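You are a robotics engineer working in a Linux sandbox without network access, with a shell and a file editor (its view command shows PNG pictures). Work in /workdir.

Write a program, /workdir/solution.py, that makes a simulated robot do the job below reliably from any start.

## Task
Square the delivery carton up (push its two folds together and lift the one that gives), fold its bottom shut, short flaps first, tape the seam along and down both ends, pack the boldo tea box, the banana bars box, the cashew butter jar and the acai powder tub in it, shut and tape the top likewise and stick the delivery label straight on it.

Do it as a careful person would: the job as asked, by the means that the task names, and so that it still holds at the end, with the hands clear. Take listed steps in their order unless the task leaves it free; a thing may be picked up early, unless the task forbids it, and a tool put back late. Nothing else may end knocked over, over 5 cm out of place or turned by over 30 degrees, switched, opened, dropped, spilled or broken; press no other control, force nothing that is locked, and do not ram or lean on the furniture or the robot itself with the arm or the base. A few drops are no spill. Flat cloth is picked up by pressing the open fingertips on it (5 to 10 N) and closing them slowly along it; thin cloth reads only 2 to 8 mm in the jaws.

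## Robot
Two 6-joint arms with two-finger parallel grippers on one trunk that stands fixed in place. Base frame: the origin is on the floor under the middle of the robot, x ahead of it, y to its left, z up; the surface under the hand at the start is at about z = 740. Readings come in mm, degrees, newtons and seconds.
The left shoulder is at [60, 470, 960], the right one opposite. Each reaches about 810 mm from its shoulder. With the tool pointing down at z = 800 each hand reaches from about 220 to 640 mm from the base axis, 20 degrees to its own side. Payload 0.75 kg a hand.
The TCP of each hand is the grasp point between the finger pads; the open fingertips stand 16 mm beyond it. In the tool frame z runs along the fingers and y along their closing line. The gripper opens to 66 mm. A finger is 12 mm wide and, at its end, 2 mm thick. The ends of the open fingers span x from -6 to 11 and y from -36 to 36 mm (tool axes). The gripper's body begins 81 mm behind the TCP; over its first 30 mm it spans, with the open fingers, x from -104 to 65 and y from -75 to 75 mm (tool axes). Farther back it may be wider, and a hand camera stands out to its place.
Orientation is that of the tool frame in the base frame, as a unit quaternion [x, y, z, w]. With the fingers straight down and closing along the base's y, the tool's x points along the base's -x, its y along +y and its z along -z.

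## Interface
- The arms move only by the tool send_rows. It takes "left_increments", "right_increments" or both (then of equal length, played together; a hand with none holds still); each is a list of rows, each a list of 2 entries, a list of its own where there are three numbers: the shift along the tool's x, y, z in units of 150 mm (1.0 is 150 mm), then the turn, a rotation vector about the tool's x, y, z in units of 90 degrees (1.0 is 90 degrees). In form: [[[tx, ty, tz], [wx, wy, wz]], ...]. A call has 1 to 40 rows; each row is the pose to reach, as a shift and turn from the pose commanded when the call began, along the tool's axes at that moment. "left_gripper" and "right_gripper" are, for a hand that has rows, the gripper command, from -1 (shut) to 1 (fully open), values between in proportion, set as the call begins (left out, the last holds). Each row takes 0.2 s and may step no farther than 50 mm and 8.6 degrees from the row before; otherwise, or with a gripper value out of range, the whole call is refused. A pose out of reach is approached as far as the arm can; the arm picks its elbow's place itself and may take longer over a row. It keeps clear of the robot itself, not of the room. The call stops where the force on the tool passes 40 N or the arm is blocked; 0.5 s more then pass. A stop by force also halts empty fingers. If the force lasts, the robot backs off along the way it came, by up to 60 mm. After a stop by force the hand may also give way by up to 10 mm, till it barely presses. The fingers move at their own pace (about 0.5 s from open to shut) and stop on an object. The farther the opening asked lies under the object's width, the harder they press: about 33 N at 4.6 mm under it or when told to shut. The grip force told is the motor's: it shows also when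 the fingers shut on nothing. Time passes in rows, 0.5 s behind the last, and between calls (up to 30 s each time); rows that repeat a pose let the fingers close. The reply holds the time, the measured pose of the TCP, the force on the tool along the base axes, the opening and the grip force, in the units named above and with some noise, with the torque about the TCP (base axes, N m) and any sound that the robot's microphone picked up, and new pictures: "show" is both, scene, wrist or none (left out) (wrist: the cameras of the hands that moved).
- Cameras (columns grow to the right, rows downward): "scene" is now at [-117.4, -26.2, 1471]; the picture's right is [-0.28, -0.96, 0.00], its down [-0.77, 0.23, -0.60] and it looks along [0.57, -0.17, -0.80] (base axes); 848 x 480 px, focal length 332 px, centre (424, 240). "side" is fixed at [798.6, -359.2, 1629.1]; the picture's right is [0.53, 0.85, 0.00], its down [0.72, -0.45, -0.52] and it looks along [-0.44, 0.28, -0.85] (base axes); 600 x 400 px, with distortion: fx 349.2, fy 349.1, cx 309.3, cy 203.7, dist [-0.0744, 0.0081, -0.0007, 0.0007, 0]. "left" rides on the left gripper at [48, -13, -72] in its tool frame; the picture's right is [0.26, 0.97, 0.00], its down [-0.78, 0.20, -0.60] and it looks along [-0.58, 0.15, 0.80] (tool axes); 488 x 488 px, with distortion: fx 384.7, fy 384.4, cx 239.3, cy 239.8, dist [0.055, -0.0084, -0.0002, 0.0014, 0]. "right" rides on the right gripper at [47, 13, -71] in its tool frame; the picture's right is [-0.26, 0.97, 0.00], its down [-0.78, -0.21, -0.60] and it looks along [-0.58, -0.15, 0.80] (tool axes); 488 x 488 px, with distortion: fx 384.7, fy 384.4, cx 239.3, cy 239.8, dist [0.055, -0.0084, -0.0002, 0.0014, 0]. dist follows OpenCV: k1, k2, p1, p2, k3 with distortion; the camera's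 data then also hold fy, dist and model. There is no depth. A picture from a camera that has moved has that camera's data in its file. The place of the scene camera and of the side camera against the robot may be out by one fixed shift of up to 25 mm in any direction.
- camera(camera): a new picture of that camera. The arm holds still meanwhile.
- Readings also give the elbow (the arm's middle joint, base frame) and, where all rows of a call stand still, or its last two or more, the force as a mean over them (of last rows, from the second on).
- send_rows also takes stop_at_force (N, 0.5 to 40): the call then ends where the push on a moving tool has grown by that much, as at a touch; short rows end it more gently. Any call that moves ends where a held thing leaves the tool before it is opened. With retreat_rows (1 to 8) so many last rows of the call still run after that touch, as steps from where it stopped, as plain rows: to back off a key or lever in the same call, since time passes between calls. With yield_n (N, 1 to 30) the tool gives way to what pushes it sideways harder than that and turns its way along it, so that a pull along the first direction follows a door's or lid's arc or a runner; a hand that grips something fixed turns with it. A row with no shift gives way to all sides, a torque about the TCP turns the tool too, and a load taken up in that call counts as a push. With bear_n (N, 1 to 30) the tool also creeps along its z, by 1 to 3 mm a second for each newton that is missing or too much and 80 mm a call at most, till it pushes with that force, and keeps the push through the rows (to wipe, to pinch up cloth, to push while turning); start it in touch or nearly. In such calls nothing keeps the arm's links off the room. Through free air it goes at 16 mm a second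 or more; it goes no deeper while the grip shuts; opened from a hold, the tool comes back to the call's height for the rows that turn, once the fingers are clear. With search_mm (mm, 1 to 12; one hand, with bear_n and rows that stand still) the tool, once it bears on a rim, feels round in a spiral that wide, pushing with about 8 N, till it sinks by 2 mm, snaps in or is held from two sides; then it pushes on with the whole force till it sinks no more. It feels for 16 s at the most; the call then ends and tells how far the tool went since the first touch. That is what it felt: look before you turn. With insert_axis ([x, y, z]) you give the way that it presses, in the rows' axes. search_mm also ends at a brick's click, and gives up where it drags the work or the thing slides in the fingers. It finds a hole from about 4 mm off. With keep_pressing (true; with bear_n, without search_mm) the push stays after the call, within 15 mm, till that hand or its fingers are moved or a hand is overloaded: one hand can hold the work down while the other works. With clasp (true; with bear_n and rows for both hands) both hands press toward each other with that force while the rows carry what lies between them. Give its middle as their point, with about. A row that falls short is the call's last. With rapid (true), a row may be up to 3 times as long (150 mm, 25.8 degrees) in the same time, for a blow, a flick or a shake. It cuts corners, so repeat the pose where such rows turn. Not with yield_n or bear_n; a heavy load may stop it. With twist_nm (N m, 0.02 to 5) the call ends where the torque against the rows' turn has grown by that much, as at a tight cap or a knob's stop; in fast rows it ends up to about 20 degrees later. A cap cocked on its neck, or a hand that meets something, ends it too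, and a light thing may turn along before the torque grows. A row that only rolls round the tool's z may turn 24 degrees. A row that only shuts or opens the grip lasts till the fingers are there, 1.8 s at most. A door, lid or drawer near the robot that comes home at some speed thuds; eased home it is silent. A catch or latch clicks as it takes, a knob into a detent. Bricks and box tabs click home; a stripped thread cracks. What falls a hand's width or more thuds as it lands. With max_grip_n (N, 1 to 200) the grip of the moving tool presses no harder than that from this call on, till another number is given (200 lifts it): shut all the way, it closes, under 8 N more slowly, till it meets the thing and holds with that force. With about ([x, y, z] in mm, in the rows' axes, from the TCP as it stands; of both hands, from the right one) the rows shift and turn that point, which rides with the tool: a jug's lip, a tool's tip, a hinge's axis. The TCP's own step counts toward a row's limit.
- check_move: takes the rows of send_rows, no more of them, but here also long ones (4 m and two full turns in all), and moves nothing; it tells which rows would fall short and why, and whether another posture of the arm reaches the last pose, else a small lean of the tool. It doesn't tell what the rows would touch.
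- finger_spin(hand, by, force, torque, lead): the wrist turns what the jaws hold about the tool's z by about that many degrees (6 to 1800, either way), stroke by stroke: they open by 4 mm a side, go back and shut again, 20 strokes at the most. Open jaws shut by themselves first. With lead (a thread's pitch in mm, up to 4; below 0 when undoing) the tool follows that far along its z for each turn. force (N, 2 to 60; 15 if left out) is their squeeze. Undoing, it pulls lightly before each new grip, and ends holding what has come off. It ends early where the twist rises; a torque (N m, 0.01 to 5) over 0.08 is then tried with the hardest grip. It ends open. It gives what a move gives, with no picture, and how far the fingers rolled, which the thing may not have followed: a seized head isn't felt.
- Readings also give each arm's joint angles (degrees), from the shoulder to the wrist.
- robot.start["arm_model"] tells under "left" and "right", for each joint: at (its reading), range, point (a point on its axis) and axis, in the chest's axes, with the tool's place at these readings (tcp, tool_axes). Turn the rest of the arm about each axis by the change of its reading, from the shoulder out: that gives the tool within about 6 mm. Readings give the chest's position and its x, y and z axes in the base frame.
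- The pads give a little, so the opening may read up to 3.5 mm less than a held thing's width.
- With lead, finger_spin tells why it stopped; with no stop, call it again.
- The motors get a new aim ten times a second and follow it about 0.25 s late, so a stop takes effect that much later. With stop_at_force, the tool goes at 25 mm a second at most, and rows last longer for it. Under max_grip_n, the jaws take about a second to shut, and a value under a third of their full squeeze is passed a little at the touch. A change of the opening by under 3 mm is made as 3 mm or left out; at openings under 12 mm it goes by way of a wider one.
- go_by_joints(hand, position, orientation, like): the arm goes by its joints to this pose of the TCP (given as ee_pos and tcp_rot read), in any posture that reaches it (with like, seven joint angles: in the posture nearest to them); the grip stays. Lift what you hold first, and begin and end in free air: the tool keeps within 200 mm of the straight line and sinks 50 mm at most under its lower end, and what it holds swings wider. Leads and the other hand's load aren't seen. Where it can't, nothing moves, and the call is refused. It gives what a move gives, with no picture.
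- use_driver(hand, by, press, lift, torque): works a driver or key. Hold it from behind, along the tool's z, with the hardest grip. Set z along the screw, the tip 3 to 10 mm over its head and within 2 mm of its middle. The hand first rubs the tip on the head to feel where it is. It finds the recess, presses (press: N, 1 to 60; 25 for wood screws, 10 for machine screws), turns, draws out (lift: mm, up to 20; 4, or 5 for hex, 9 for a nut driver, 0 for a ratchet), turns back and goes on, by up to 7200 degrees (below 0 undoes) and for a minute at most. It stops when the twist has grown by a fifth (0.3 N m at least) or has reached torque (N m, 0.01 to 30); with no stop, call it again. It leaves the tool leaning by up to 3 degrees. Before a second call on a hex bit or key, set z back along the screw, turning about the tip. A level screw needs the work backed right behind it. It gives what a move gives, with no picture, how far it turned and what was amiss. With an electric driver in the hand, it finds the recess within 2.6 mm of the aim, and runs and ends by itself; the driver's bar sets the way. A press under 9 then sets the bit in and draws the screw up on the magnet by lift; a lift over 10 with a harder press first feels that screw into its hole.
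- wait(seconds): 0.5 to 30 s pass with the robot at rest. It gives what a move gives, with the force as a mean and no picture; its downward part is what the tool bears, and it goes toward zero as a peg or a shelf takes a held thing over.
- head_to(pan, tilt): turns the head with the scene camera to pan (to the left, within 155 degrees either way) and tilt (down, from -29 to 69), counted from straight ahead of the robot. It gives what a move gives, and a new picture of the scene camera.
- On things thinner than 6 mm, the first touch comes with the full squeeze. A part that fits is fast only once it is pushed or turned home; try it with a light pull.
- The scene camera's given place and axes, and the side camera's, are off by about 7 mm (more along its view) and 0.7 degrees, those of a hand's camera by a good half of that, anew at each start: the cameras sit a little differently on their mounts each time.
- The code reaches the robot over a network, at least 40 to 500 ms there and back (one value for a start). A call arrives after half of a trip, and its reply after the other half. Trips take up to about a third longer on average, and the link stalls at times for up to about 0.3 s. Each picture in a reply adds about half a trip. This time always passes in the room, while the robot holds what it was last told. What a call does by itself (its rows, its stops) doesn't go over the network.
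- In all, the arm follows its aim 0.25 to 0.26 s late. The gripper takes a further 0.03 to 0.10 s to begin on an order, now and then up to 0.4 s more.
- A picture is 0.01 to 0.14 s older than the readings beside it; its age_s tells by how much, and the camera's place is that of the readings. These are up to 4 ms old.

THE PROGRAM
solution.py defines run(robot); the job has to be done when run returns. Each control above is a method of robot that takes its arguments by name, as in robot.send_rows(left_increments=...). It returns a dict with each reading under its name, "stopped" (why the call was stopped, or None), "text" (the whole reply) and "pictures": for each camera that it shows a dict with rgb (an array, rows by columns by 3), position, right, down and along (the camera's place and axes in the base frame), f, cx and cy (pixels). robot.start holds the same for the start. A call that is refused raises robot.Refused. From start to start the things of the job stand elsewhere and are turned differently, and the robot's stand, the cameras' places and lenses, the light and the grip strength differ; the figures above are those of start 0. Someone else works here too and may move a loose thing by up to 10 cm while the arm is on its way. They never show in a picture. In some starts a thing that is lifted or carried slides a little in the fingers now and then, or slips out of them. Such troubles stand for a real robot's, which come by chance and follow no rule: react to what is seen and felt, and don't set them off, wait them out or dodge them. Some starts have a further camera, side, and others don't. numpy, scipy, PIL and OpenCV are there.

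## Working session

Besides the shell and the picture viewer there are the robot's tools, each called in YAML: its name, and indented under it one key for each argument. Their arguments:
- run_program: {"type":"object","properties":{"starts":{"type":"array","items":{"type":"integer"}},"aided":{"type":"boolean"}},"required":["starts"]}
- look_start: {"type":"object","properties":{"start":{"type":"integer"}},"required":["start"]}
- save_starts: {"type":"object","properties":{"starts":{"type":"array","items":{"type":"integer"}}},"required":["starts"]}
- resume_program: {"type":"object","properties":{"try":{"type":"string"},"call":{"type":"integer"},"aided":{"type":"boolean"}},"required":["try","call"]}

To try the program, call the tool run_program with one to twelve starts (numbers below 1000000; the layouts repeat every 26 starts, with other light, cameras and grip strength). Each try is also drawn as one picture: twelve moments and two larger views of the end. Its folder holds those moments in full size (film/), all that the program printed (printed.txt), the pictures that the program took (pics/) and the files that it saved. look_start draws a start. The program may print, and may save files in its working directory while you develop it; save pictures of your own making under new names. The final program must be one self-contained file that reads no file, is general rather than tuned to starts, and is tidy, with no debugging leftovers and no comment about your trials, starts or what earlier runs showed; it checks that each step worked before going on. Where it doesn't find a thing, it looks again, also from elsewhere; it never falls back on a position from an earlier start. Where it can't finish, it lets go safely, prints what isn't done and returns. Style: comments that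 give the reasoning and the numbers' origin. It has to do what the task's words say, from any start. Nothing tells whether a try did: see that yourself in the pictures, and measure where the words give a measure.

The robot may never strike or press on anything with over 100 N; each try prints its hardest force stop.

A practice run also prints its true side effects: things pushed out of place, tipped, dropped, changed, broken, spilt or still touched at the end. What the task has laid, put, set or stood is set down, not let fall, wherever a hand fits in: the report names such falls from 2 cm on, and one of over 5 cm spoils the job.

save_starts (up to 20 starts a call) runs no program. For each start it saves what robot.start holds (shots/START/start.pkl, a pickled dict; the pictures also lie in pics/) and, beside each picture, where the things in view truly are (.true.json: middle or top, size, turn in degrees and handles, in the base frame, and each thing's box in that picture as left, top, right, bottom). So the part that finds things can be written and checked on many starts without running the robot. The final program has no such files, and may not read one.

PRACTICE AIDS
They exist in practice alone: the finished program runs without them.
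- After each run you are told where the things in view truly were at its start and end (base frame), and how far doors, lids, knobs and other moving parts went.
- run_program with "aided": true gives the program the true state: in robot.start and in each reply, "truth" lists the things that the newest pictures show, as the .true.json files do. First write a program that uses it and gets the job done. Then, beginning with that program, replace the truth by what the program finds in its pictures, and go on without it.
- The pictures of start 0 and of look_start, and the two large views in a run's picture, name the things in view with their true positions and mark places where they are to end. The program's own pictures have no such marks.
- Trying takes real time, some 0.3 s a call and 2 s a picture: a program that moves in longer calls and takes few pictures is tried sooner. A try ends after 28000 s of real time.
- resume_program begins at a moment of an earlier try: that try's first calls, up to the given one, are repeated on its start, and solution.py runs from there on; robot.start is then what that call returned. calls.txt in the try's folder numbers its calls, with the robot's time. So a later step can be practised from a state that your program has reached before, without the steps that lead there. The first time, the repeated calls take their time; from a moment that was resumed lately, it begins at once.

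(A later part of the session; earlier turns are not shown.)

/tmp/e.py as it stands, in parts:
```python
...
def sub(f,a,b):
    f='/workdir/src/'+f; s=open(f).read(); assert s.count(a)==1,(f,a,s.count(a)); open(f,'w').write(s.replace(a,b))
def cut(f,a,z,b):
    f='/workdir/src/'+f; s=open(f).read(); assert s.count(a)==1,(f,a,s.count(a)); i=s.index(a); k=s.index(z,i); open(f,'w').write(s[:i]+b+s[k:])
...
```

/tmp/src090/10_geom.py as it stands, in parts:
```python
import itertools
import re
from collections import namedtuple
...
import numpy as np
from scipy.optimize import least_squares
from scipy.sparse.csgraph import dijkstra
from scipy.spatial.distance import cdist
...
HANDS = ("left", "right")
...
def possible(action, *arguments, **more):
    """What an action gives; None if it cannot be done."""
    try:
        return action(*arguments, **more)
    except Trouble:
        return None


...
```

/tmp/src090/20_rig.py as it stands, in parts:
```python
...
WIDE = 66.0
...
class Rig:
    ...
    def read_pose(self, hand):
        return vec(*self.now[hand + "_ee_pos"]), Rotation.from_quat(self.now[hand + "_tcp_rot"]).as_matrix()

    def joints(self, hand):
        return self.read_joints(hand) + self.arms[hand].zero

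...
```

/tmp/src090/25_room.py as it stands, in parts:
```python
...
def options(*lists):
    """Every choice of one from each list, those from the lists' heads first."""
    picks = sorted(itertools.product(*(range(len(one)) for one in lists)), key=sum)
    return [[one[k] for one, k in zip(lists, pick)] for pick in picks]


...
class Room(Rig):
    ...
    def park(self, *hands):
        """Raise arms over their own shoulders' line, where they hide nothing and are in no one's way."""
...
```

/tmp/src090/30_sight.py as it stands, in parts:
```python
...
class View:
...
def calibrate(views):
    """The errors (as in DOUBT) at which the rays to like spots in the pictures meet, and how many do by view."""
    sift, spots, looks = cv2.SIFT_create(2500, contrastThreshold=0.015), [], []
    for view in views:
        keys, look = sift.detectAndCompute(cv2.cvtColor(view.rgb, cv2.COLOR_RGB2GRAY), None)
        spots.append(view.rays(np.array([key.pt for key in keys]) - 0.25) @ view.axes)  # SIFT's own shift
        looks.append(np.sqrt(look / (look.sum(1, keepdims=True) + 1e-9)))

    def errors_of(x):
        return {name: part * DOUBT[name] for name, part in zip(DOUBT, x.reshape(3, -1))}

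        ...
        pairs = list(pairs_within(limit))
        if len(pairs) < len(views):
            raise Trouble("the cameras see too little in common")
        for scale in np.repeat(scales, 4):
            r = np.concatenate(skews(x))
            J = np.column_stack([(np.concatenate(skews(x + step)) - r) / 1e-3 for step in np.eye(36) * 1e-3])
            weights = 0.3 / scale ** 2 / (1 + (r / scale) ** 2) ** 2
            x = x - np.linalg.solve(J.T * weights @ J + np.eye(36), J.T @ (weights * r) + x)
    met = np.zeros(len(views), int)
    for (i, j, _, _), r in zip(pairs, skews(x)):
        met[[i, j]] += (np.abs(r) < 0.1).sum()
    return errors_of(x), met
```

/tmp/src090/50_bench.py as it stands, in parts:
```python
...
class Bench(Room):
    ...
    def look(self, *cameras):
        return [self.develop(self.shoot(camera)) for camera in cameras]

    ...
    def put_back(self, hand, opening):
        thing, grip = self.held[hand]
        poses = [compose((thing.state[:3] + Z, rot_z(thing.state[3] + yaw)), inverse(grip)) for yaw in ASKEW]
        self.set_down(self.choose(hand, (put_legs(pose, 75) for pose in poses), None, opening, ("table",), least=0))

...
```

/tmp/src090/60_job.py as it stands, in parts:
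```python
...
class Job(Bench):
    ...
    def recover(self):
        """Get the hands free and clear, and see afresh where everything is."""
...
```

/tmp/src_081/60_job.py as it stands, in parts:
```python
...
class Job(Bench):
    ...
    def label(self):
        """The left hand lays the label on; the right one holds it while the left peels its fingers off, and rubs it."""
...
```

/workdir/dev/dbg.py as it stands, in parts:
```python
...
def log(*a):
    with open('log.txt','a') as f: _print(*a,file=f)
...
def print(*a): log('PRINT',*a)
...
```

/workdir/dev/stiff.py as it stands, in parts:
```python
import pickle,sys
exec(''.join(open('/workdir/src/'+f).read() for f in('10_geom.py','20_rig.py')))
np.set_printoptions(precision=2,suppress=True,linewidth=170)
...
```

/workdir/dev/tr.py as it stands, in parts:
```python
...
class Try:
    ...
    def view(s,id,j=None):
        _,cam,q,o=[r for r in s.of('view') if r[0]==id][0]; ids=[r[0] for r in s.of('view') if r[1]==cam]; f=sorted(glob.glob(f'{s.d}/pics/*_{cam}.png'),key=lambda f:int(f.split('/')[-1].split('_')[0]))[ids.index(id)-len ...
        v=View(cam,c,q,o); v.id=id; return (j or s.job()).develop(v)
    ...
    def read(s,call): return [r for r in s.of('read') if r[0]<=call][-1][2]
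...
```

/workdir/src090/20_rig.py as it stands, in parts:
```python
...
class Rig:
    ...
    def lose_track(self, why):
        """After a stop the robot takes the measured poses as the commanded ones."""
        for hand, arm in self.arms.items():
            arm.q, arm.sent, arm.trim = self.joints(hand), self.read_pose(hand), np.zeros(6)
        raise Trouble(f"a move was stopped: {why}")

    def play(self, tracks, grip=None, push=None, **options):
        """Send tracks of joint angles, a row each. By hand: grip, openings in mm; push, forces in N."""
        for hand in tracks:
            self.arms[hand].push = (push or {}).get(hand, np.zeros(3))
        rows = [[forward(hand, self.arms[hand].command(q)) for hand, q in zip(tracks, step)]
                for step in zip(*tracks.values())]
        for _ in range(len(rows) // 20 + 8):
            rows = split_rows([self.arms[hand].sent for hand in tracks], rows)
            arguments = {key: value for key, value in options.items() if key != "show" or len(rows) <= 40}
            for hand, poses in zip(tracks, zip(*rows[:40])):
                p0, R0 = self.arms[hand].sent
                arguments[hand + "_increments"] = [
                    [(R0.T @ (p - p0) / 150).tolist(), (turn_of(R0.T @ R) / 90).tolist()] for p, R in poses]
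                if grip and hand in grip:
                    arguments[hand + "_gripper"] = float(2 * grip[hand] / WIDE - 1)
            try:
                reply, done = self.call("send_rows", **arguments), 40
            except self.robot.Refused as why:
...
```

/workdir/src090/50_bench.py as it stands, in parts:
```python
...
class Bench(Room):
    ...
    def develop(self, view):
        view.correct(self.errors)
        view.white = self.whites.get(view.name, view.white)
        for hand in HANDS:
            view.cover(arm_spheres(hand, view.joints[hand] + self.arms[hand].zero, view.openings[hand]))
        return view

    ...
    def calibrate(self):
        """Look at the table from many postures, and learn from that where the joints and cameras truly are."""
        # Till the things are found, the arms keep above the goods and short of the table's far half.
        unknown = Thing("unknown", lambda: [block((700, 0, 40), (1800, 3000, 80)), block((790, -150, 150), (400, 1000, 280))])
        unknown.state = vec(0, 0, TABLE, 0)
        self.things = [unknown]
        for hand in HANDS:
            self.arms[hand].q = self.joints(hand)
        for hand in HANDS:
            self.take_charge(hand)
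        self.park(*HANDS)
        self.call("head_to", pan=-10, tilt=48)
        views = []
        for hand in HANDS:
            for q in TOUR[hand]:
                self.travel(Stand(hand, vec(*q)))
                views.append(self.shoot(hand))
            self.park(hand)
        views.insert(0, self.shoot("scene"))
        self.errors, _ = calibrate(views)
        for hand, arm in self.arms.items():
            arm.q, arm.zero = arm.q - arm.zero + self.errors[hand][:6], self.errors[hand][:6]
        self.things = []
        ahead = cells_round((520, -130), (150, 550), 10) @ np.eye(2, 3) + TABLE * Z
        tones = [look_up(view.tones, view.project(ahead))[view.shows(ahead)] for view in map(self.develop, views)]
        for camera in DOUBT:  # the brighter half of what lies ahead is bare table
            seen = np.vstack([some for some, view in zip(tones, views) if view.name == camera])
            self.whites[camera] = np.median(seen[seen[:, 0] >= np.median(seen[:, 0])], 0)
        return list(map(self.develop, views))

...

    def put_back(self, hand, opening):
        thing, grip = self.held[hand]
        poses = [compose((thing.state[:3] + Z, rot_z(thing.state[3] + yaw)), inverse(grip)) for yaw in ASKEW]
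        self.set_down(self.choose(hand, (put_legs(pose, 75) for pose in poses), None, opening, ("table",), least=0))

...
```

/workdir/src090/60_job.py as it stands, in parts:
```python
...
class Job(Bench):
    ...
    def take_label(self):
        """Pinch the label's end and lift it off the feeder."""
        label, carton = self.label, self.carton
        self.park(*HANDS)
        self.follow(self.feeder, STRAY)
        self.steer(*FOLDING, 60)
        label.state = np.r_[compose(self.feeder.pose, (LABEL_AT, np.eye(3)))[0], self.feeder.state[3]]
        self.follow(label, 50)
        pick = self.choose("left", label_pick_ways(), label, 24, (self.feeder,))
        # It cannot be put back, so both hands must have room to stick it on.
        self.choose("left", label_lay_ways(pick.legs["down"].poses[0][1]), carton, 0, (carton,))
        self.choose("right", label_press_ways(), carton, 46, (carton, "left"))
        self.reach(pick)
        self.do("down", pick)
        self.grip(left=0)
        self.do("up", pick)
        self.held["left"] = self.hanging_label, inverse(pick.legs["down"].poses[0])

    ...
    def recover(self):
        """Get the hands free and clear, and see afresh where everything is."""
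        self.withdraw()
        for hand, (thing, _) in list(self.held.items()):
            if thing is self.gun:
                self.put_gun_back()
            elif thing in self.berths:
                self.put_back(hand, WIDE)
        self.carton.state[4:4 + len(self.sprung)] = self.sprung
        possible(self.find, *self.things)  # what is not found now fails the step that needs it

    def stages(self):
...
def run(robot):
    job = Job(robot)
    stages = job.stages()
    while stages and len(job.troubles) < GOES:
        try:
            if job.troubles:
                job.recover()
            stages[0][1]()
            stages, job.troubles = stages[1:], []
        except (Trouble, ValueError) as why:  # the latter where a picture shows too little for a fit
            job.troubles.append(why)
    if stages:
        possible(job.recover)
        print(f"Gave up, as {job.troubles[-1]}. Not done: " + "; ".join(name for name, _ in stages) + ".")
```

View /workdir/runs/090_start40/film.png

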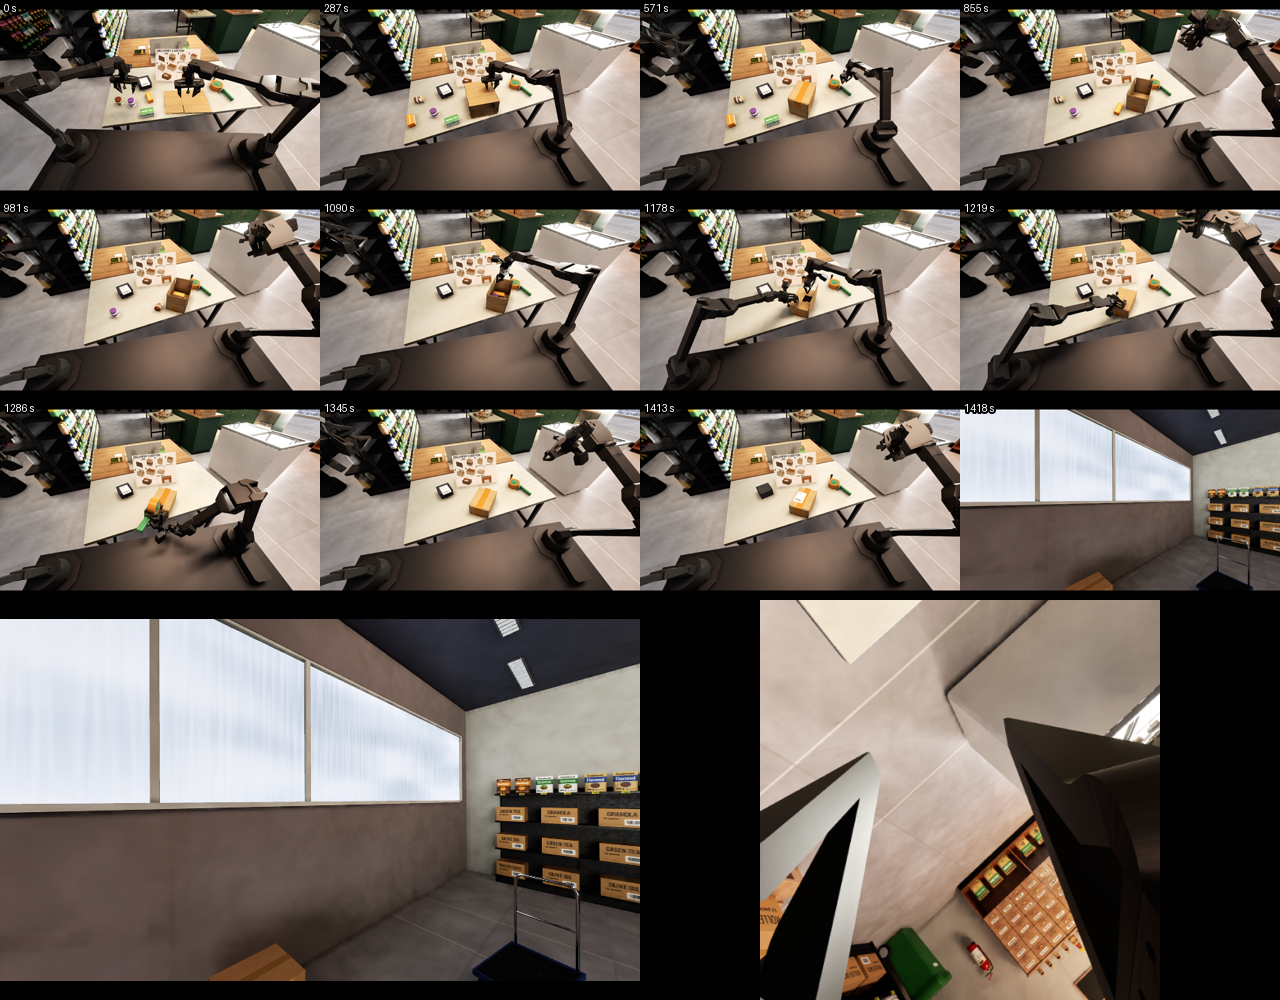

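```bash
cd /workdir && cat > dev/msgs.py <<'E'
import glob,re,sys,collections
C=collections.defaultdict(list)
for f in sorted(glob.glob(f'/workdir/runs/{sys.argv[1]}*/log.txt')):
    L=open(f).read().split('\n'); st=''
    for i,l in enumerate(L):
        if l.startswith('=='): st=l.split()[1]
        if l.startswith('  !'):
            nx=next((m.split()[2] for m in L[i:] if m.startswith('  #')),'')
            for m in re.findall(r"'([^']*)'|\"([^\"]*)\"",l):
                m=m[0] or m[1]
                if m.startswith('heard'): m='heard '+' '.join(sorted(set(re.findall(r'[a-z]+',m[6:]))))
                C[(re.sub(r'[\d.]+','#',m)[:90],st if 'heard' not in m or 'thud' in m else '',nx if 'heard' not in m or 'thud' in m else '')].append(f.split('start')[1].split('/')[0]+':'+','.join(re.findall(r'[\d.]+',m)[:1]))
for k,v in sorted(C.items()): print(k,len(v),' '.join(v[:6]))
E
python3 dev/msgs.py 090
```

```text
('heard rip', '', '') 203 28: 28: 28: 28: 28: 28:
('heard rip snap', '', '') 3 42: 42: 43:
('heard snap', '', '') 24 28: 28: 31: 31: 37: 37:
('stopped in row # (left hand): the held thing left the tool; the commanded pose is now the ', '8', 'over') 1 37:1
('stopped in row # (left hand): the held thing left the tool; the commanded pose is now the ', '9', 'pinch') 1 44:6
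('stopped in row # (right hand): the held thing left the tool; the commanded pose is now the', '1', 'over') 1 48:1
('stopped in row # (right hand): the held thing left the tool; the commanded pose is now the', '7', 'over') 1 40:4
('the right wrist leant on something, up to # N', '8', 'down') 1 40:18
('the right wrist leant on something, up to # N', '8', 'up') 1 40:18
```

```bash
cd /workdir && for s in 42 43; do grep -A1 "snap" runs/090_start$s/log.txt | cut -c1-120; done; sed -n 211,302p src/45_ways.py
```

```text
  ! 249 send_rows ['heard: snap'] None
  #249 t637 cut1 R m[5,-2,-5] F[-4,2,-14] o24 
--
  ! 580 send_rows ['heard: rip, snap, rip'] None
  #580 t1289 lower R m[2,-1,-4] F[-9,7,-13] o23 
  ! 581 send_rows ['heard: snap, rip'] None
  #581 t1291 cut0 R m[0,-1,-2] F[-8,6,-14] o24 
--
  ! 586 send_rows ['heard: snap'] None
  #586 t1299 away R m[-1,-2,-6] F[-1,2,-12] o23 
  ! 310 send_rows ['heard: snap'] None
  #310 t715 cut1 R m[5,-2,-3] F[-6,8,-12] o26 
--
  ! 650 send_rows ['heard: rip, snap, rip'] None
  #650 t1307 lower R m[2,-1,-2] F[-7,6,-15] o25 
--
  ! 652 send_rows ['heard: snap'] None
  #652 t1310 cut1 R m[4,-2,-3] F[-4,8,-14] o26 
                   press=leg(on_top(along, across, 0, yaw, lean), push=-28 * Z),
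                   away=leg(on_top(along, across, 30, yaw, lean), pace=20))


GUN_GRASP = np.zeros(3), np.diag([1.0, -1, -1])  # this way round the wrist's roll is in mid-range while taping
ASKEW = 0, 5, -5, 10, -10                        # where the roll's range ends; the handle turns straight in the jaws


def gun_lifts(home):
    """The hand's poses from the grip on the lying gun till it is up; home: the way toward the shoulder.

    Lifted level, the gun would swing down between the pads. So it is slid nearer if it lies far
    out, and tilted on its nose before it leaves the table.
    """
    for slide, down, yaw, last in options((0, 40, 80, 120, 160), (-90, -60, -30, 0), ASKEW, (72, 62, 54)):
        toward = rot_z(down) @ X
        nose = ROLLER + ROLLER_R * toward - GUN_HALF * Z

        def at(tilt, up=0, by=slide):
            R = turn(np.cross(Z, toward) * tilt)
            return compose((by * home + up * Z, rot_z(yaw)), compose((nose - R @ nose, R), GUN_GRASP))
        yield [at(0, 0, 0), at(0, 1), at(18), at(36), at(54), at(min(64, last), 4), at(last, 60)]


GUN_TAIL = vec(-75, 0, -4)  # held here, the gun pivots between the fingertips and hangs nose down
GUN_HANGING = TIP * Z - rot_y(-90) @ GUN_TAIL, rot_y(-90)


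def hoist_ways(over, home):
    """Up till the gun's nose is clear of the table; over: how it lies; home: the way toward the shoulder."""
    for cant, yaw, slide, lean in options((0, 12, 22), ASKEW, (0, 100, 200), (0, 25, -25, 50, -50)):
        R = rot_z(over + yaw) @ rot_y(180)
        grasp = tip_at(GUN_TAIL, rot_x(-cant * np.sign(home[1])) @ R @ rot_y(lean))
        yield dict(over=leg(shifted(grasp, 70 * Z)), down=leg(grasp, pace=20),
                   up=leg(tip_at(GUN_TAIL + slide * home + 280 * Z, R), pace=14))


def lower_ways(state):
    """The hanging gun lands on its nose, is laid over on an arc about that, and slid on into a state.

    The fingers lean at first, so that their friction keeps the nose ahead.
    """
    nose = ROLLER + ROLLER_R * X - GUN_HALF * Z
    for short, yaw in options((0, 60, 120, 180, 240, 300), (0, -20, 20)):
        def at(tilt, up=0, back=short):
            tail = nose + rot_y(tilt) @ (GUN_TAIL - nose) + vec(-back, 0, up)
            return compose((state[:3], rot_z(state[3] + yaw)), tip_at(tail, rot_y(180 - 0.4 * tilt)))
        yield dict(over=leg(at(90, 30)), down=leg(*map(at, range(90, -1, -10)), at(0, 0, 0), pace=12),
                   up=leg(at(0, 70, 0), pace=25))


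def tape_legs(grip, height, squeeze, firmer=0, pried=0):
    """Up the far wall, along the seam toward the robot and down the near wall, 45 mm on each.

    grip: the gun's pose in the hand; height: of the seam; squeeze: the jaws' N; firmer: N more on the
    walls; pried: degrees by which the handle has turned in the jaws. The tape sticks from about 4 N on.
    The roller passes the two edges in the air, or it would catch; the tape bridges 35 mm. The arm's
    first joint trails by some 4 mm at either end, so the line is aimed that much across the seam.
    """
    def pressing(along_n, up_n, *places, pace=6):
        force, poses = vec(along_n, 0, up_n), []
        for along, up, handle in places:
            axes = rot_y(handle) @ rot_x(90)
            torque = (np.cross(axes @ ROLLER, force) + np.cross(axes @ GUN_MIDDLE, 9.81 * GUN_KG * Z))[1] / 1000
            # The wrist gives 7.5 degrees a N m. Past what the squeeze holds, the handle pries the jaws and gives 26 more.
            prying = max(pried * (abs(along_n) > 4), min(10, 26 * (abs(torque) - 0.0195 * squeeze)))
            twist = 7.5 * torque + np.sign(torque) * min(prying, 14)
            poses.append(compose((vec(along, -along / 32, BOARD + up) - axes @ ROLLER, rot_y(twist) @ axes), inverse(grip)))
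        return leg(*poses, pace=pace, push=force / 0.6)

    def low(along, up):
        """A flat handle gives the wall little lever, but the hand's rail has to stay above the robot's stand."""
        return along, up, max(10, 15 + 0.35 * (837 - height - min(up, -12)))

    def cut(handle, up=-48):
        blade = (rot_y(handle) @ rot_x(90) @ (BLADE - ROLLER))[0]
        return pressing(min(5, 190 / handle), 0, (-END - max(ROLLER_R, blade), up, handle), pace=12)
    r, wall, far, near = ROLLER_R, END + ROLLER_R, -5.3 - firmer, 5.5 + firmer
    return dict(
        over=pressing(0, 0, (wall + 15, 30, 94)), behind=pressing(0, 0, (wall + 12, -46, 94), pace=25),
        stick=pressing(far, 0, (wall, -48, 94), (wall, -36, 94), pace=4), climb=pressing(far, 1, (wall, -10, 94)),
        ease=pressing(-1, 0, (wall, -10, 94)), mount=pressing(0, 1, (wall - 3, 19, 94), (96, 21, 95)),
        begin=pressing(-1, -8, (96, r, 95), (50, r, 97)), run=pressing(-1, -8, (-65, r, 90), pace=12),
        edge=pressing(-1, -7, (-97, r, 88)),
        dip=pressing(0, -2, *np.linspace((-97, r, 88), low(-97, r), 8), pace=25),
        dismount=pressing(0, 0, low(-END, 18), low(-wall - 3, 16), low(-wall - 9, 4), low(-wall - 6, -4)),
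        touch=pressing(3, 0, low(-wall, -11), pace=4), lean=pressing(near, 0, low(-wall, -14), pace=4),
        upper=pressing(near, -1, low(-wall, -30), pace=4), lower=pressing(near, -1, low(-wall, -45), pace=4),
        cut0=cut(36), cut1=cut(48), cut2=cut(58), cut3=cut(66), cut4=cut(66, -62),
        away=pressing(0, 0, (-END - 50, -50, 62), (-END - 50, 60, 62), pace=20))
```

```bash
cd /workdir && sed -n 1,210p src/45_ways.py; sed -n 303,318p src/45_ways.py; cat src/*.py > /tmp/all.py; python3 -m pyflakes /tmp/all.py; python3 - <<'E'
import ast,re,collections
s=open('/tmp/all.py').read(); W=collections.Counter(re.findall(r'\w+',s)); t=ast.parse(s)
N={n.name for n in ast.walk(t) if isinstance(n,(ast.FunctionDef,ast.ClassDef))}|{n.id for n in ast.walk(t) if isinstance(n,ast.Name) and isinstance(n.ctx,ast.Store)}|{a.asname or a.name for n in ast.walk(t) if isinstance(n,(ast.Import,ast.ImportFrom)) for a in n.names}|{n.attr for n in ast.walk(t) if isinstance(n,ast.Attribute) and isinstance(n.ctx,ast.Store)}
print([n for n in N if W[n]==1]); L=[len(l) for l in s.split('\n')]; print(len(L),sum(l>120 for l in L),max(L))
for f in ast.walk(t):
    if isinstance(f,ast.FunctionDef):
        U={n.id for n in ast.walk(f) if isinstance(n,ast.Name) and isinstance(n.ctx,ast.Load)}
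        A=[a.arg for a in f.args.args if a.arg not in U and a.arg!='self']+[n.id for n in ast.walk(f) if isinstance(n,ast.Name) and isinstance(n.ctx,ast.Store) and n.id not in U and n.id!='_']
        if A: print(f.name,A)
E
```

```text
# ---------------------------------------------------------- the hands' ways
# Each function gives the ways in which a hand might do one piece of work, the
# best liked first. The fingers grip only with their pads and their very ends;
# their backs slide. So whatever is pushed is pushed against the other hand or
# down on the table.
def pulled(state, goal, spot):
    """The flat carton's states as a spot on it is pulled to its place at a goal.

    It trails behind that spot roughly as if its weight rested on a ring of radius 90.
    """
    def point(state):
        return state[:3] + rot_z(state[3]) @ spot
    states, step = [state], (point(goal) - point(state)) / 4
    for _ in range(4):
        lever = rot_z(states[-1][3]) @ (spot - X * SHORT / 2)
        yaw = states[-1][3] + atan2(np.cross(lever, step)[2], lever @ lever + 90 ** 2)
        states.append(np.r_[point(states[-1]) + step - rot_z(yaw) @ spot, yaw, state[4]])
    return states


def pull_ways(states, spot):
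    """Upright fingertips, pressed on the flat carton, hold better than the table does."""
    clear = (30 + SHORT * sin(states[0][4])) * Z
    for yaw in (0, 90, -90, 180):
        on = [compose((state[:3], rot_z(state[3])), tip_at(spot + 10 * Z, leaning(Y, 0, yaw))) for state in states]
        yield dict(over=leg(shifted(on[0], clear)), press=leg(on[0], pace=4, push=-14 * Z),
                   slide=leg(*on[1:], push=-14 * Z), away=leg(shifted(on[-1], clear), pace=20))


def flat_left_ways(force):
    """Shut fingertips just above the table, against the flat carton's near fold at the height of its crease."""
    for yaw, flip in options((0, 10, -10, 20, 30), (0, 180)):
        def at(x, z):
            return tip_at(vec(x, 0, z), leaning(rot_z(yaw) @ X, 44, flip))
        yield dict(over=leg(at(-125, 40)), touch=leg(at(-125, 12), at(-125, -1), push=-6 * Z),
                   level=leg(at(-125, 1), pace=5), meet=leg(at(-112, 1), pace=4),
                   squeeze=leg(push=force * X), start=leg(push=force * X), sink=leg(push=force * X),
                   rise=leg(push=14 * X, pace=18), stand=leg(push=6 * X, pace=18),
                   away=leg(at(-140, 40), at(-200, 130), pace=35))


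def flat_right_ways(force, opened):
    """The lower of the fingertips, open by 50, against the far fold at the height of its crease.

    Pushed on that line the carton's middle bulges, and the tip lifts the fold along its arc. Then
    both tips on the upper wall take it past square, to 134 degrees; it springs back to about 90.
    Opened: the angle that the walls have already.
    """
    for lean, tilt, flip in options((42, 38, 48), (0, 6, 10), (0, 180)):
        def at(corner, lean, out=0, up=0):
            R, corner = leaning(-X, lean), max(corner, opened)
            fold = vec(LONG / 2 + 1 + SHORT * cos(corner) + out, 0, 2.3 + SHORT * sin(corner) + up)
            return tip_at(fold + 26 * R[:, 1], R @ rot_z(flip))

        def on(corner, up=0):
            R = leaning(-X, tilt * (corner - 90) / 44, flip)
            return tip_at(vec(LONG / 2 - 29 + SHORT * cos(corner), 0, 5 + SHORT * sin(corner) + up + 26 * abs(R[2, 1])), R)
        yield dict(over=leg(at(FLAT, lean, 15, 35)),
                   touch=leg(at(FLAT, lean, 15, 5), at(FLAT, lean, 15, -9), push=-6 * Z),
                   level=leg(at(FLAT, lean, 16), at(FLAT, lean, 6), pace=5), meet=leg(at(FLAT, lean), pace=4, push=-4 * X),
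                   squeeze=leg(at(FLAT, lean), at(FLAT, lean), push=-force * X),
                   start=leg(at(6, lean), at(16, lean), at(24, lean), pace=6, push=-force * X),
                   sink=leg(at(FLAT, lean), push=-force * X),
                   rise=leg(at(34, lean - 2), at(45, 36), pace=18, push=(-13, 0, -4)),
                   stand=leg(at(60, 30), at(80, 20), pace=18, push=(-5, 0, -3)),
                   hold=leg(at(88, 15), at(92, 0, 0, 1), pace=8, push=-14 * Z),
                   past=leg(on(92), on(102), pace=10, push=-12 * Z), far=leg(*map(on, (115, 128, 134)), push=-6 * Z),
                   back=leg(*map(on, (120, 105, 90)), pace=12, push=-4 * Z),
                   ease=leg(on(90, 10), pace=2), away=leg(on(90, 35), pace=20))


def tip_up_path(state, goal):
    """Poses of the lying carton's middle on the way to standing bottom up at a goal (place, yaw)."""
    p, R = compose((state[:3], rot_z(state[3])), lying_middle(state[4]))
    end, yaw = goal[:3] - Z * HIGH / 2, wrap(goal[3] - state[3] + 90, 180) - 90
    # The lift lets the flaps' corners, 150 mm from the middle, swing past the table.
    steps = ((0, 0, p[2] - end[2]), (0, 0, -16), (30, 0, 39), (60, 0.2, 49), (90, 0.5, 39), (90, 1, 29), (89, 1, 0))
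    return [(np.r_[(p + (end - p) * tip / 90)[:2], end[2] + up], rot_z(yaw * share) @ R @ rot_x(-tip))
            for tip, share, up in steps]


def tip_up_ways(path, corner):
    """A pinch on the upper bottom flap, 42 mm deep, carries the empty carton."""
    pinch = rot_z(corner) @ X * SHORT / 2 + vec(0, BOARD / 2, HIGH / 2 + 34)
    for yaw, flip in options((20, 10, 30, 0, 40, -10), (0, 180)):
        def at(out=0, dip=6):
            return tip_at(pinch + out * Z, tool(rot_y(yaw) @ rot_x(-dip) @ -Z, Y) @ rot_z(flip))
        carried = [compose(pose, at()) for pose in path]
        yield dict(over=leg(compose(path[0], at(60, 20))), pinch=leg(compose(path[0], at(15, 20)), carried[0], pace=20),
                   lift=leg(*carried[1:3], pace=25), carry=leg(*carried[3:-1], pace=25), down=leg(carried[-1], pace=8),
                   away=leg(shifted(carried[-1], 60 * Z), pace=30))


def on_flap(side, place, angle, radius, off=0):
    """A point on a flap's outer face, or so far off it; place: where along its crease."""
    out = rot_z(90 * side) @ X
    crease = out * SHORT / 2 + place * X if side in (LEFT, RIGHT) else out * LONG / 2 + place * Y - BOARD * Z
    return crease + radius * (Z * cos(angle) - out * sin(angle)) + (BOARD + off) * (out * cos(angle) + Z * sin(angle))


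def steer_ways(path, side, angle, depth):
    """A pinch, so deep, on a long flap that stands at some angle slides the carton along a path of poses."""
    for lean, along, roll in options((0, 15, 28, -15, 40), (0, -25, -55), (90, -90)):
        def at(pose, out=0, up=0):
            tip = on_flap(side, along, angle, FLAP - depth + out, -BOARD / 2) + up * Z
            return compose(pose, tip_at(tip, rot_x(angle) @ leaning(X, lean, roll)))
        yield dict(over=leg(at(path[0], depth + 20, angle / 4)), pinch=leg(at(path[0], depth + 5), at(path[0]), pace=20),
                   slide=leg(*(at(pose, 0, 3) for pose in path[1:]), pace=12),
                   away=leg(at(path[-1], depth), at(path[-1], depth + 20, angle / 4), pace=30))


def fold_legs(at, side, last):
    """A pad's edge folds a flap; at(angle, radius) gives the poses.

    It creeps toward the crease, so that its friction presses the carton on the table instead of shoving it.
    """
    inward, stiff = -rot_z(90 * side) @ X, 1.5 if side in (LEFT, RIGHT) else 1
    return dict(near=leg(at(0, 66, 8), pace=15),
                tip=leg(at(0, 66), at(15, 62), at(30, 57), pace=8, push=stiff * (6 * inward - 4 * Z)),
                lean=leg(at(48, 53), at(65, 51), push=stiff * (3.5 * inward - 7 * Z)),
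                flat=leg(at(80, 50), at(last, 50), push=stiff * (2 * inward - 8 * Z)))


PUSH_LINE = 18.0  # both short flaps are pushed on this line left of the seam, so that the carton does not turn


def fold_near_ways():
    """Open by 36, the lower finger folds the near flap; the upper one passes over its edge."""
    for yaw, lean, flip in options((4, 10, 18), (48, 54, 42), (0, 180)):
        R = leaning(rot_z(-yaw) @ X, lean)

        def at(*where):
            return tip_at(on_flap(NEAR, PUSH_LINE, *where) + 18 * R[:, 1], R @ rot_z(flip))
        yield dict(over=leg(at(0, 66, 25)), **fold_legs(at, NEAR, 96),
                   away=leg(*(shifted(at(96, 50), by) for by in ((-10, 0, 20), (-75, 0, 50))), pace=25))


def fold_far_ways():
    """Open by 44 and astride the far flap, the outer finger draws it in."""
    for tilt, lean in options((14, 20, 8), (5, 10, 16)):
        def at(angle, *where):
            R = rot_x(tilt + 16 * cos(angle)) @ leaning(X, lean)
            return tip_at(on_flap(FAR, PUSH_LINE, angle, *where) - 22 * R[:, 1], R)
        yield dict(over=leg(at(0, 100, 18)), **fold_legs(at, FAR, 104), away=leg(at(75, 52), at(50, 52, 45), pace=20))


def hold_shorts_ways():
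    """Wide open, one hand keeps both short flaps down, though they end 68 mm apart.

    It leans: the lower finger presses the far flap down, slips off its edge into the gap and
    holds it with its back, while the upper fingertip comes to stand on the near flap.
    """
    for across, tilt in options((-40, -35, -44), (0, -3, 4)):
        def at(along, up, lean=20):
            R = rot_x(tilt) @ leaning(-X, lean)
            return tip_at(vec(along, across, up) + WIDE / 2 * R[:, 1], R @ rot_z(180))
        yield dict(over=leg(at(60, 62, 8)), press=leg(at(62, 34, 12), at(52, 12, 17), at(42, -2), push=-4 * Z),
                   hold=leg(at(31, -3), at(10, -27), pace=8, push=-12 * Z),
                   away=leg(at(20, 5), at(35, 70, 10), pace=25))


def break_left_ways():
    """A fresh crease takes 0.4 N m, and a push that hard would shove the carton; a pinch on the flap's end just turns it."""
    for dip, slant, flip in itertools.product((0, 5), (68, 62, 74, 80), (180, 0)):
        def at(angle, back=0):
            R = rot_y(dip) @ rot_x(angle) @ leaning(X, slant, 90 + flip)
            return tip_at(on_flap(LEFT, -82, angle, 56, -BOARD / 2) - back * R[:, 2], R)
        yield dict(over=leg(at(0, 50)), pinch=leg(at(0), pace=15), turn=leg(*map(at, (15, 30, 45, 60, 74)), push=-8 * Z),
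                   back=leg(at(55), at(36)), away=leg(at(36, 50), pace=20))


def fold_left_ways():
    """Wide open, the upper finger folds the left flap; the lower one ends beside the wall and backs it."""
    for slant, along, flip in options((42, 48, 35), (-45, -60), (0, 180)):
        R = rot_x(-25) @ leaning(X, slant, 90)

        def at(*where):
            return tip_at(on_flap(LEFT, along, *where) - np.sign(R[2, 1]) * WIDE / 2 * R[:, 1], R @ rot_z(flip))
        yield dict(over=leg(at(30, 62, 25)), down=leg(at(30, 62, 3), at(45, 61, 3), at(60, 59, 3), push=(0, -3, -7)),
                   near=leg(at(75, 56, 3), at(90, 54, 3), push=(0, -1, -24)),
                   tip=leg(push=(0, -8, -24)), lean=leg(push=(0, -4, -24)), flat=leg(push=-20 * Z),
                   away=leg(at(70, 54, 5), at(45, 54, 30), pace=20))


def fold_right_ways():
    """Open by 36, the lower finger folds the right flap."""
    for lean, yaw, flip in options((42, 48, 35), (0, -10, 10), (0, 180)):
        R = leaning(rot_z(yaw) @ Y, lean)

        def at(*where):
            return tip_at(on_flap(RIGHT, -25, *where) + 18 * R[:, 1], R @ rot_z(flip))
        yield dict(over=leg(at(0, 66, 28)), **fold_legs(at, RIGHT, 90), away=leg(at(70, 50, 3), at(40, 50, 35), pace=20))


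def on_top(along, across, up, yaw, lean):
    return tip_at(vec(along, across, BOARD / 2 + 4 + up), leaning(rot_z(-yaw) @ X, lean, 90))


def hold_shut_ways():
    """Wide open, a fingertip on each long flap: pressed so hard, the table's friction bears the gun's push too."""
    for yaw, lean, along in options((15, 25, 5, 33), (52, 58, 45), (-25, -40)):
        yield dict(over=leg(on_top(along, 0, 75, yaw, lean)), near=leg(on_top(along, 0, 58, yaw, lean)),
                   press=leg(on_top(along, 0, 0, yaw, lean), push=-32 * Z),
                   away=leg(on_top(along, 0, 45, yaw, lean), pace=25))


def hold_down_ways():
    """Wide open, near the top's middle and out of the gun's way; an edge would buckle."""
    for across, along, yaw, lean in options((15, 28), (-10, 5, -25), (50, 40, 60, 70), (45, 52, 58, 64)):
        yield dict(over=leg(on_top(along, across, 30, yaw, lean)),
def turn_over_path(carton, goal, sense):
    """Poses of the middle while the carton turns half round the base's y, to end at a goal (place, yaw)."""
    start, end = carton.state[:3] - Z * HIGH / 2, goal[:3] - Z * HIGH / 2
    top = end[2] + 160  # the flaps' corners lie 190 mm from the middle
    steps = [(0, start[2]), (0, start[2] + 25), *((t, top) for t in np.linspace(0.1, 1, 7)), (1, end[2] + 25), (1, end[2])]
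    return [(t, (np.r_[(start + (end - start) * t)[:2], z],
                 rot_y(180 * t * sense) @ rot_z(carton.state[3] * (1 - t) - goal[3] * t))) for t, z in steps]


def clasp_ways(path, hand):
    """Each hand, wide open, takes an upright edge between its fingertips; the two edges lie diagonally opposite."""
    slants = 0, -12, 12, -24, 24
    lasts, dips = (slants, (15,)) if path[-1][0] else ((0,), (20, 35, 48))
    for first, last, dip, flip in options(slants, lasts, dips, (0, 180)):
        def at(t, pose, off=0):
            line = rot_z(45 + first + (last - first) * t) @ X
['least_squares']
2533 43 136
python3.13: No module named pyflakes
```

```bash
cd /workdir/dev && python3 - <<'E'
from e import *
sub('10_geom.py','from scipy.optimize import least_squares\n','')
sub('10_geom.py','import itertools\n','''"""Erect a carton, tape its bottom, pack four goods, tape its top and label it.

The arms are soft and their readings are some degrees off, so the robot first calibrates its joints
and cameras against each other. Things are then found by fitting their shapes to edges in the
pictures. Each piece of work is a set of possible ways in the frame of the thing worked on; the one
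with most room is taken, after a last look. When a step's check fails, the hands draw back,
everything is sought afresh, and the step goes on from where it had got to.
"""
import itertools
''')
sub(G,'''            arguments = {key: value for key, value in options.items() if key != "show" or len(rows) <= 40}
''','''            arguments = dict(options)
''')
cut(S,'''    met = np.zeros(len(views), int)''','''\n\n\n''','''    return errors_of(x)''')
sub(S,"in the pictures meet, and how many do by view.","in the pictures meet.")
sub(B,"self.errors, _ = calibrate(views)","self.errors = calibrate(views)")
sub(B,'''        for hand in HANDS:
            self.arms[hand].q = self.joints(hand)
''','''        for hand, arm in self.arms.items():
            arm.q, arm.sent = self.joints(hand), self.read_pose(hand)
''')
sub(B,'''    def put_back(self, hand, opening):''','''    def put_back(self, hand, *onto):''')
sub(B,'''None, opening, ("table",), least=0))''','''None, WIDE, onto, least=0))''')
sub(J,"self.put_back(hand, WIDE)",'self.put_back(hand, "table")')
sub(J,'''        self.carton.state[4:4 + len(self.sprung)] = self.sprung
        possible(self.find, *self.things)  # what is not found now fails the step that needs it
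''','''        if self.gun_place is not None:  # else the survey is still to be made
            self.carton.state[4:4 + len(self.sprung)] = self.sprung
            possible(self.find, *self.things)  # what is not found now fails the step that needs it

    def give_up(self):
        self.recover()
        if "left" in self.held:
            self.hanging_label.state = self.label.state
            self.put_back("left", self.feeder)
        self.park(*HANDS)
''')
sub(J,"possible(job.recover)","possible(job.give_up)")
sub(J,"# It cannot be put back, so both","# Putting it back would spoil it, so both")
E
cd ..; tail -c 300 src/30_sight.py; awk 'length>120{print FILENAME":"FNR": "$0}' src/*.py | sed 's/^src.//'
```

```text
)
            J = np.column_stack([(np.concatenate(skews(x + step)) - r) / 1e-3 for step in np.eye(36) * 1e-3])
            weights = 0.3 / scale ** 2 / (1 + (r / scale) ** 2) ** 2
            x = x - np.linalg.solve(J.T * weights @ J + np.eye(36), J.T @ (weights * r) + x)
    return errors_of(x)


25_room.py:25:     return np.vstack([np.c_[p + (HAND_SPHERES[:, :3] + HAND_SPHERES[:, 4:] * Y * opening / 2) @ R.T, HAND_SPHERES[:, 3]],
25_room.py:156:         return vec(q[2] - 62, (acos(abs(forward(hand, q)[1][2, 2])) - 62) / 4, 5 * (10 - weight_torques(hand, q, load)[1]))
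25_room.py:184:                 if all(stretch(hand, pose) < STRETCH - 6 and posture(hand, pose, bend) is not None for pose in way.poses()):
30_sight.py:104:         off = (look_up(self.tones, self.project(points)) - self.white - colour) / (vec(0.3, 0.1, 0.06) + abs(colour) / 4)
35_fit.py:135:     return np.stack(np.meshgrid(*(m + spread(h, step) for m, h in zip(middle, np.broadcast_to(half, 2)))), -1).reshape(-1, 2)
40_things.py:88:     """A box, or a pot with a lid of that radius, from the middle of its foot. Squeeze: the N that hold it and leave it whole."""
40_things.py:102:         self.opening, self.depth = min(WIDE, self.size[1] + 18), wide / 2 + 5 if self.lid and tilt == 90 else min(28, self.size[2] - 18)
45_ways.py:57:             return tip_at(vec(LONG / 2 - 29 + SHORT * cos(corner), 0, 5 + SHORT * sin(corner) + up + 26 * abs(R[2, 1])), R)
45_ways.py:60:                    level=leg(at(FLAT, lean, 16), at(FLAT, lean, 6), pace=5), meet=leg(at(FLAT, lean), pace=4, push=-4 * X),
45_ways.py:107:         yield dict(over=leg(at(path[0], depth + 20, angle / 4)), pinch=leg(at(path[0], depth + 5), at(path[0]), pace=20),
45_ways.py:163:     """A fresh crease takes 0.4 N m, and a push that hard would shove the carton; a pinch on the flap's end just turns it."""
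45_ways.py:168:         yield dict(over=leg(at(0, 50)), pinch=leg(at(0), pace=15), turn=leg(*map(at, (15, 30, 45, 60, 74)), push=-8 * Z),
45_ways.py:192:         yield dict(over=leg(at(0, 66, 28)), **fold_legs(at, RIGHT, 90), away=leg(at(70, 50, 3), at(40, 50, 35), pace=20))
45_ways.py:275:             # The wrist gives 7.5 degrees a N m. Past what the squeeze holds, the handle pries the jaws and gives 26 more.
45_ways.py:278:             poses.append(compose((vec(along, -along / 32, BOARD + up) - axes @ ROLLER, rot_y(twist) @ axes), inverse(grip)))
45_ways.py:307:     steps = [(0, start[2]), (0, start[2] + 25), *((t, top) for t in np.linspace(0.1, 1, 7)), (1, end[2] + 25), (1, end[2])]
45_ways.py:389:     end = compose(berth_pose(good, berth), tip_at(vec(berth.ahead, 0, good.size[2] - berth.depth), leaning(X, berth.lean, -90)))
50_bench.py:23:         return View(camera, picture, *({hand: read(hand) for hand in HANDS} for read in (self.read_joints, self.opening)))
50_bench.py:38:         unknown = Thing("unknown", lambda: [block((700, 0, 40), (1800, 3000, 80)), block((790, -150, 150), (400, 1000, 280))])
50_bench.py:75:         """Correct a thing's state from the best of some guesses; tells how well it shows, 0 if not. Rise: its height's doubt."""
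50_bench.py:89:         """Seek a thing in a view at some places, else all over the table, within a range of yaws; more views help to fit it."""
50_bench.py:101:         guesses = [sweep(thing.at, np.r_[thing.state[:4], angles], view, self.screens(thing), 2 * mark_step(thing), cells, yaws)
50_bench.py:106:         """Seek a good upright anywhere, and toppled where its colour shows within 240 mm; that has to match twice as well."""
50_bench.py:126:         """Its far edge and its ends give its place; its near edge is where the picture darkens most toward the robot."""
50_bench.py:165:         p, R = vec(*self.robot.start[hand + "_ee_pos"]), Rotation.from_quat(self.robot.start[hand + "_tcp_rot"]).as_matrix()
60_job.py:94:         """One hand sets a good down where the other can take it; best so far from the table's edge that a slip leaves it on the top."""
60_job.py:122:             if not any(move(good, hand) for move, hand in ((aside, "left"), (aside, "right"), (across, "right")) for good in goods):
60_job.py:154:         """Pull the flat carton toward a place where both hands reach its folds; a short step, as its turning is hard to foresee."""
60_job.py:159:         for y, yaw, ahead in options((-160, -135, -190, -110, -215, -85), (-90, -83, -97, -76, -104), (0, -20, 20, -35)):
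60_job.py:162:             there = gap_between(filling(carton.at(goal)), fixed) > 10 and carton.allows(goal, lambda: self.squaring_ways(9))
60_job.py:266:         return goal, way, np.vstack([self.swept(way), *(filling(placed(carton_parts((0,) * 4, 0, 90), pose)) for pose in path)])
60_job.py:305:             self.move(dict(left=[left], right=[right]), 25 if 1 < k < len(pairs) - 1 else 7, push=dict(left=push, right=-push))
60_job.py:335:                 self.clasp([self.plan(hand, clasp_ways(path, hand), None, WIDE, (carton, *HANDS)) for hand in HANDS], swept)
60_job.py:346:         """Fold both short flaps, and the left long one far enough to keep them down; gives the right hand's way that holds them."""
60_job.py:375:         """Fold the upper end's flaps in, the short ones first. The long ones spring half open again, but keep those down."""
60_job.py:513:         """Correct the carton's place by the strip on its top, which shows better than its edges do between the hands."""
60_job.py:517:         carton.state[:4] = fit(strip, carton.state[:4], vec(6, 6, 0, 3), self.look("scene"), self.screens(carton), 8, (12, 8, 4))
60_job.py:520:         """Whether the seam, and the near wall for 42 mm, are redder than the card beside them, as tape makes them by 0.45 or more."""
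60_job.py:524:         left, on, right = (look_up(view.tones, view.project(p + (line + across * Y) @ R.T))[:, 1] for across in (54, 0, -54))
60_job.py:640:         """The left hand lays the label on; the right one holds it while the left peels its fingers off, and presses it on."""
60_job.py:689:         return [("find the things", self.survey), ("square the carton up", self.square), ("stand it bottom up", self.stand_up),
60_job.py:690:                 ("shut the bottom", self.shut), ("tape the bottom", self.tape), ("turn the carton over", self.turn_over),
60_job.py:691:                 *packing, ("shut the top", self.shut), ("tape the top", self.tape), ("stick the label on", self.stick_label)]
```

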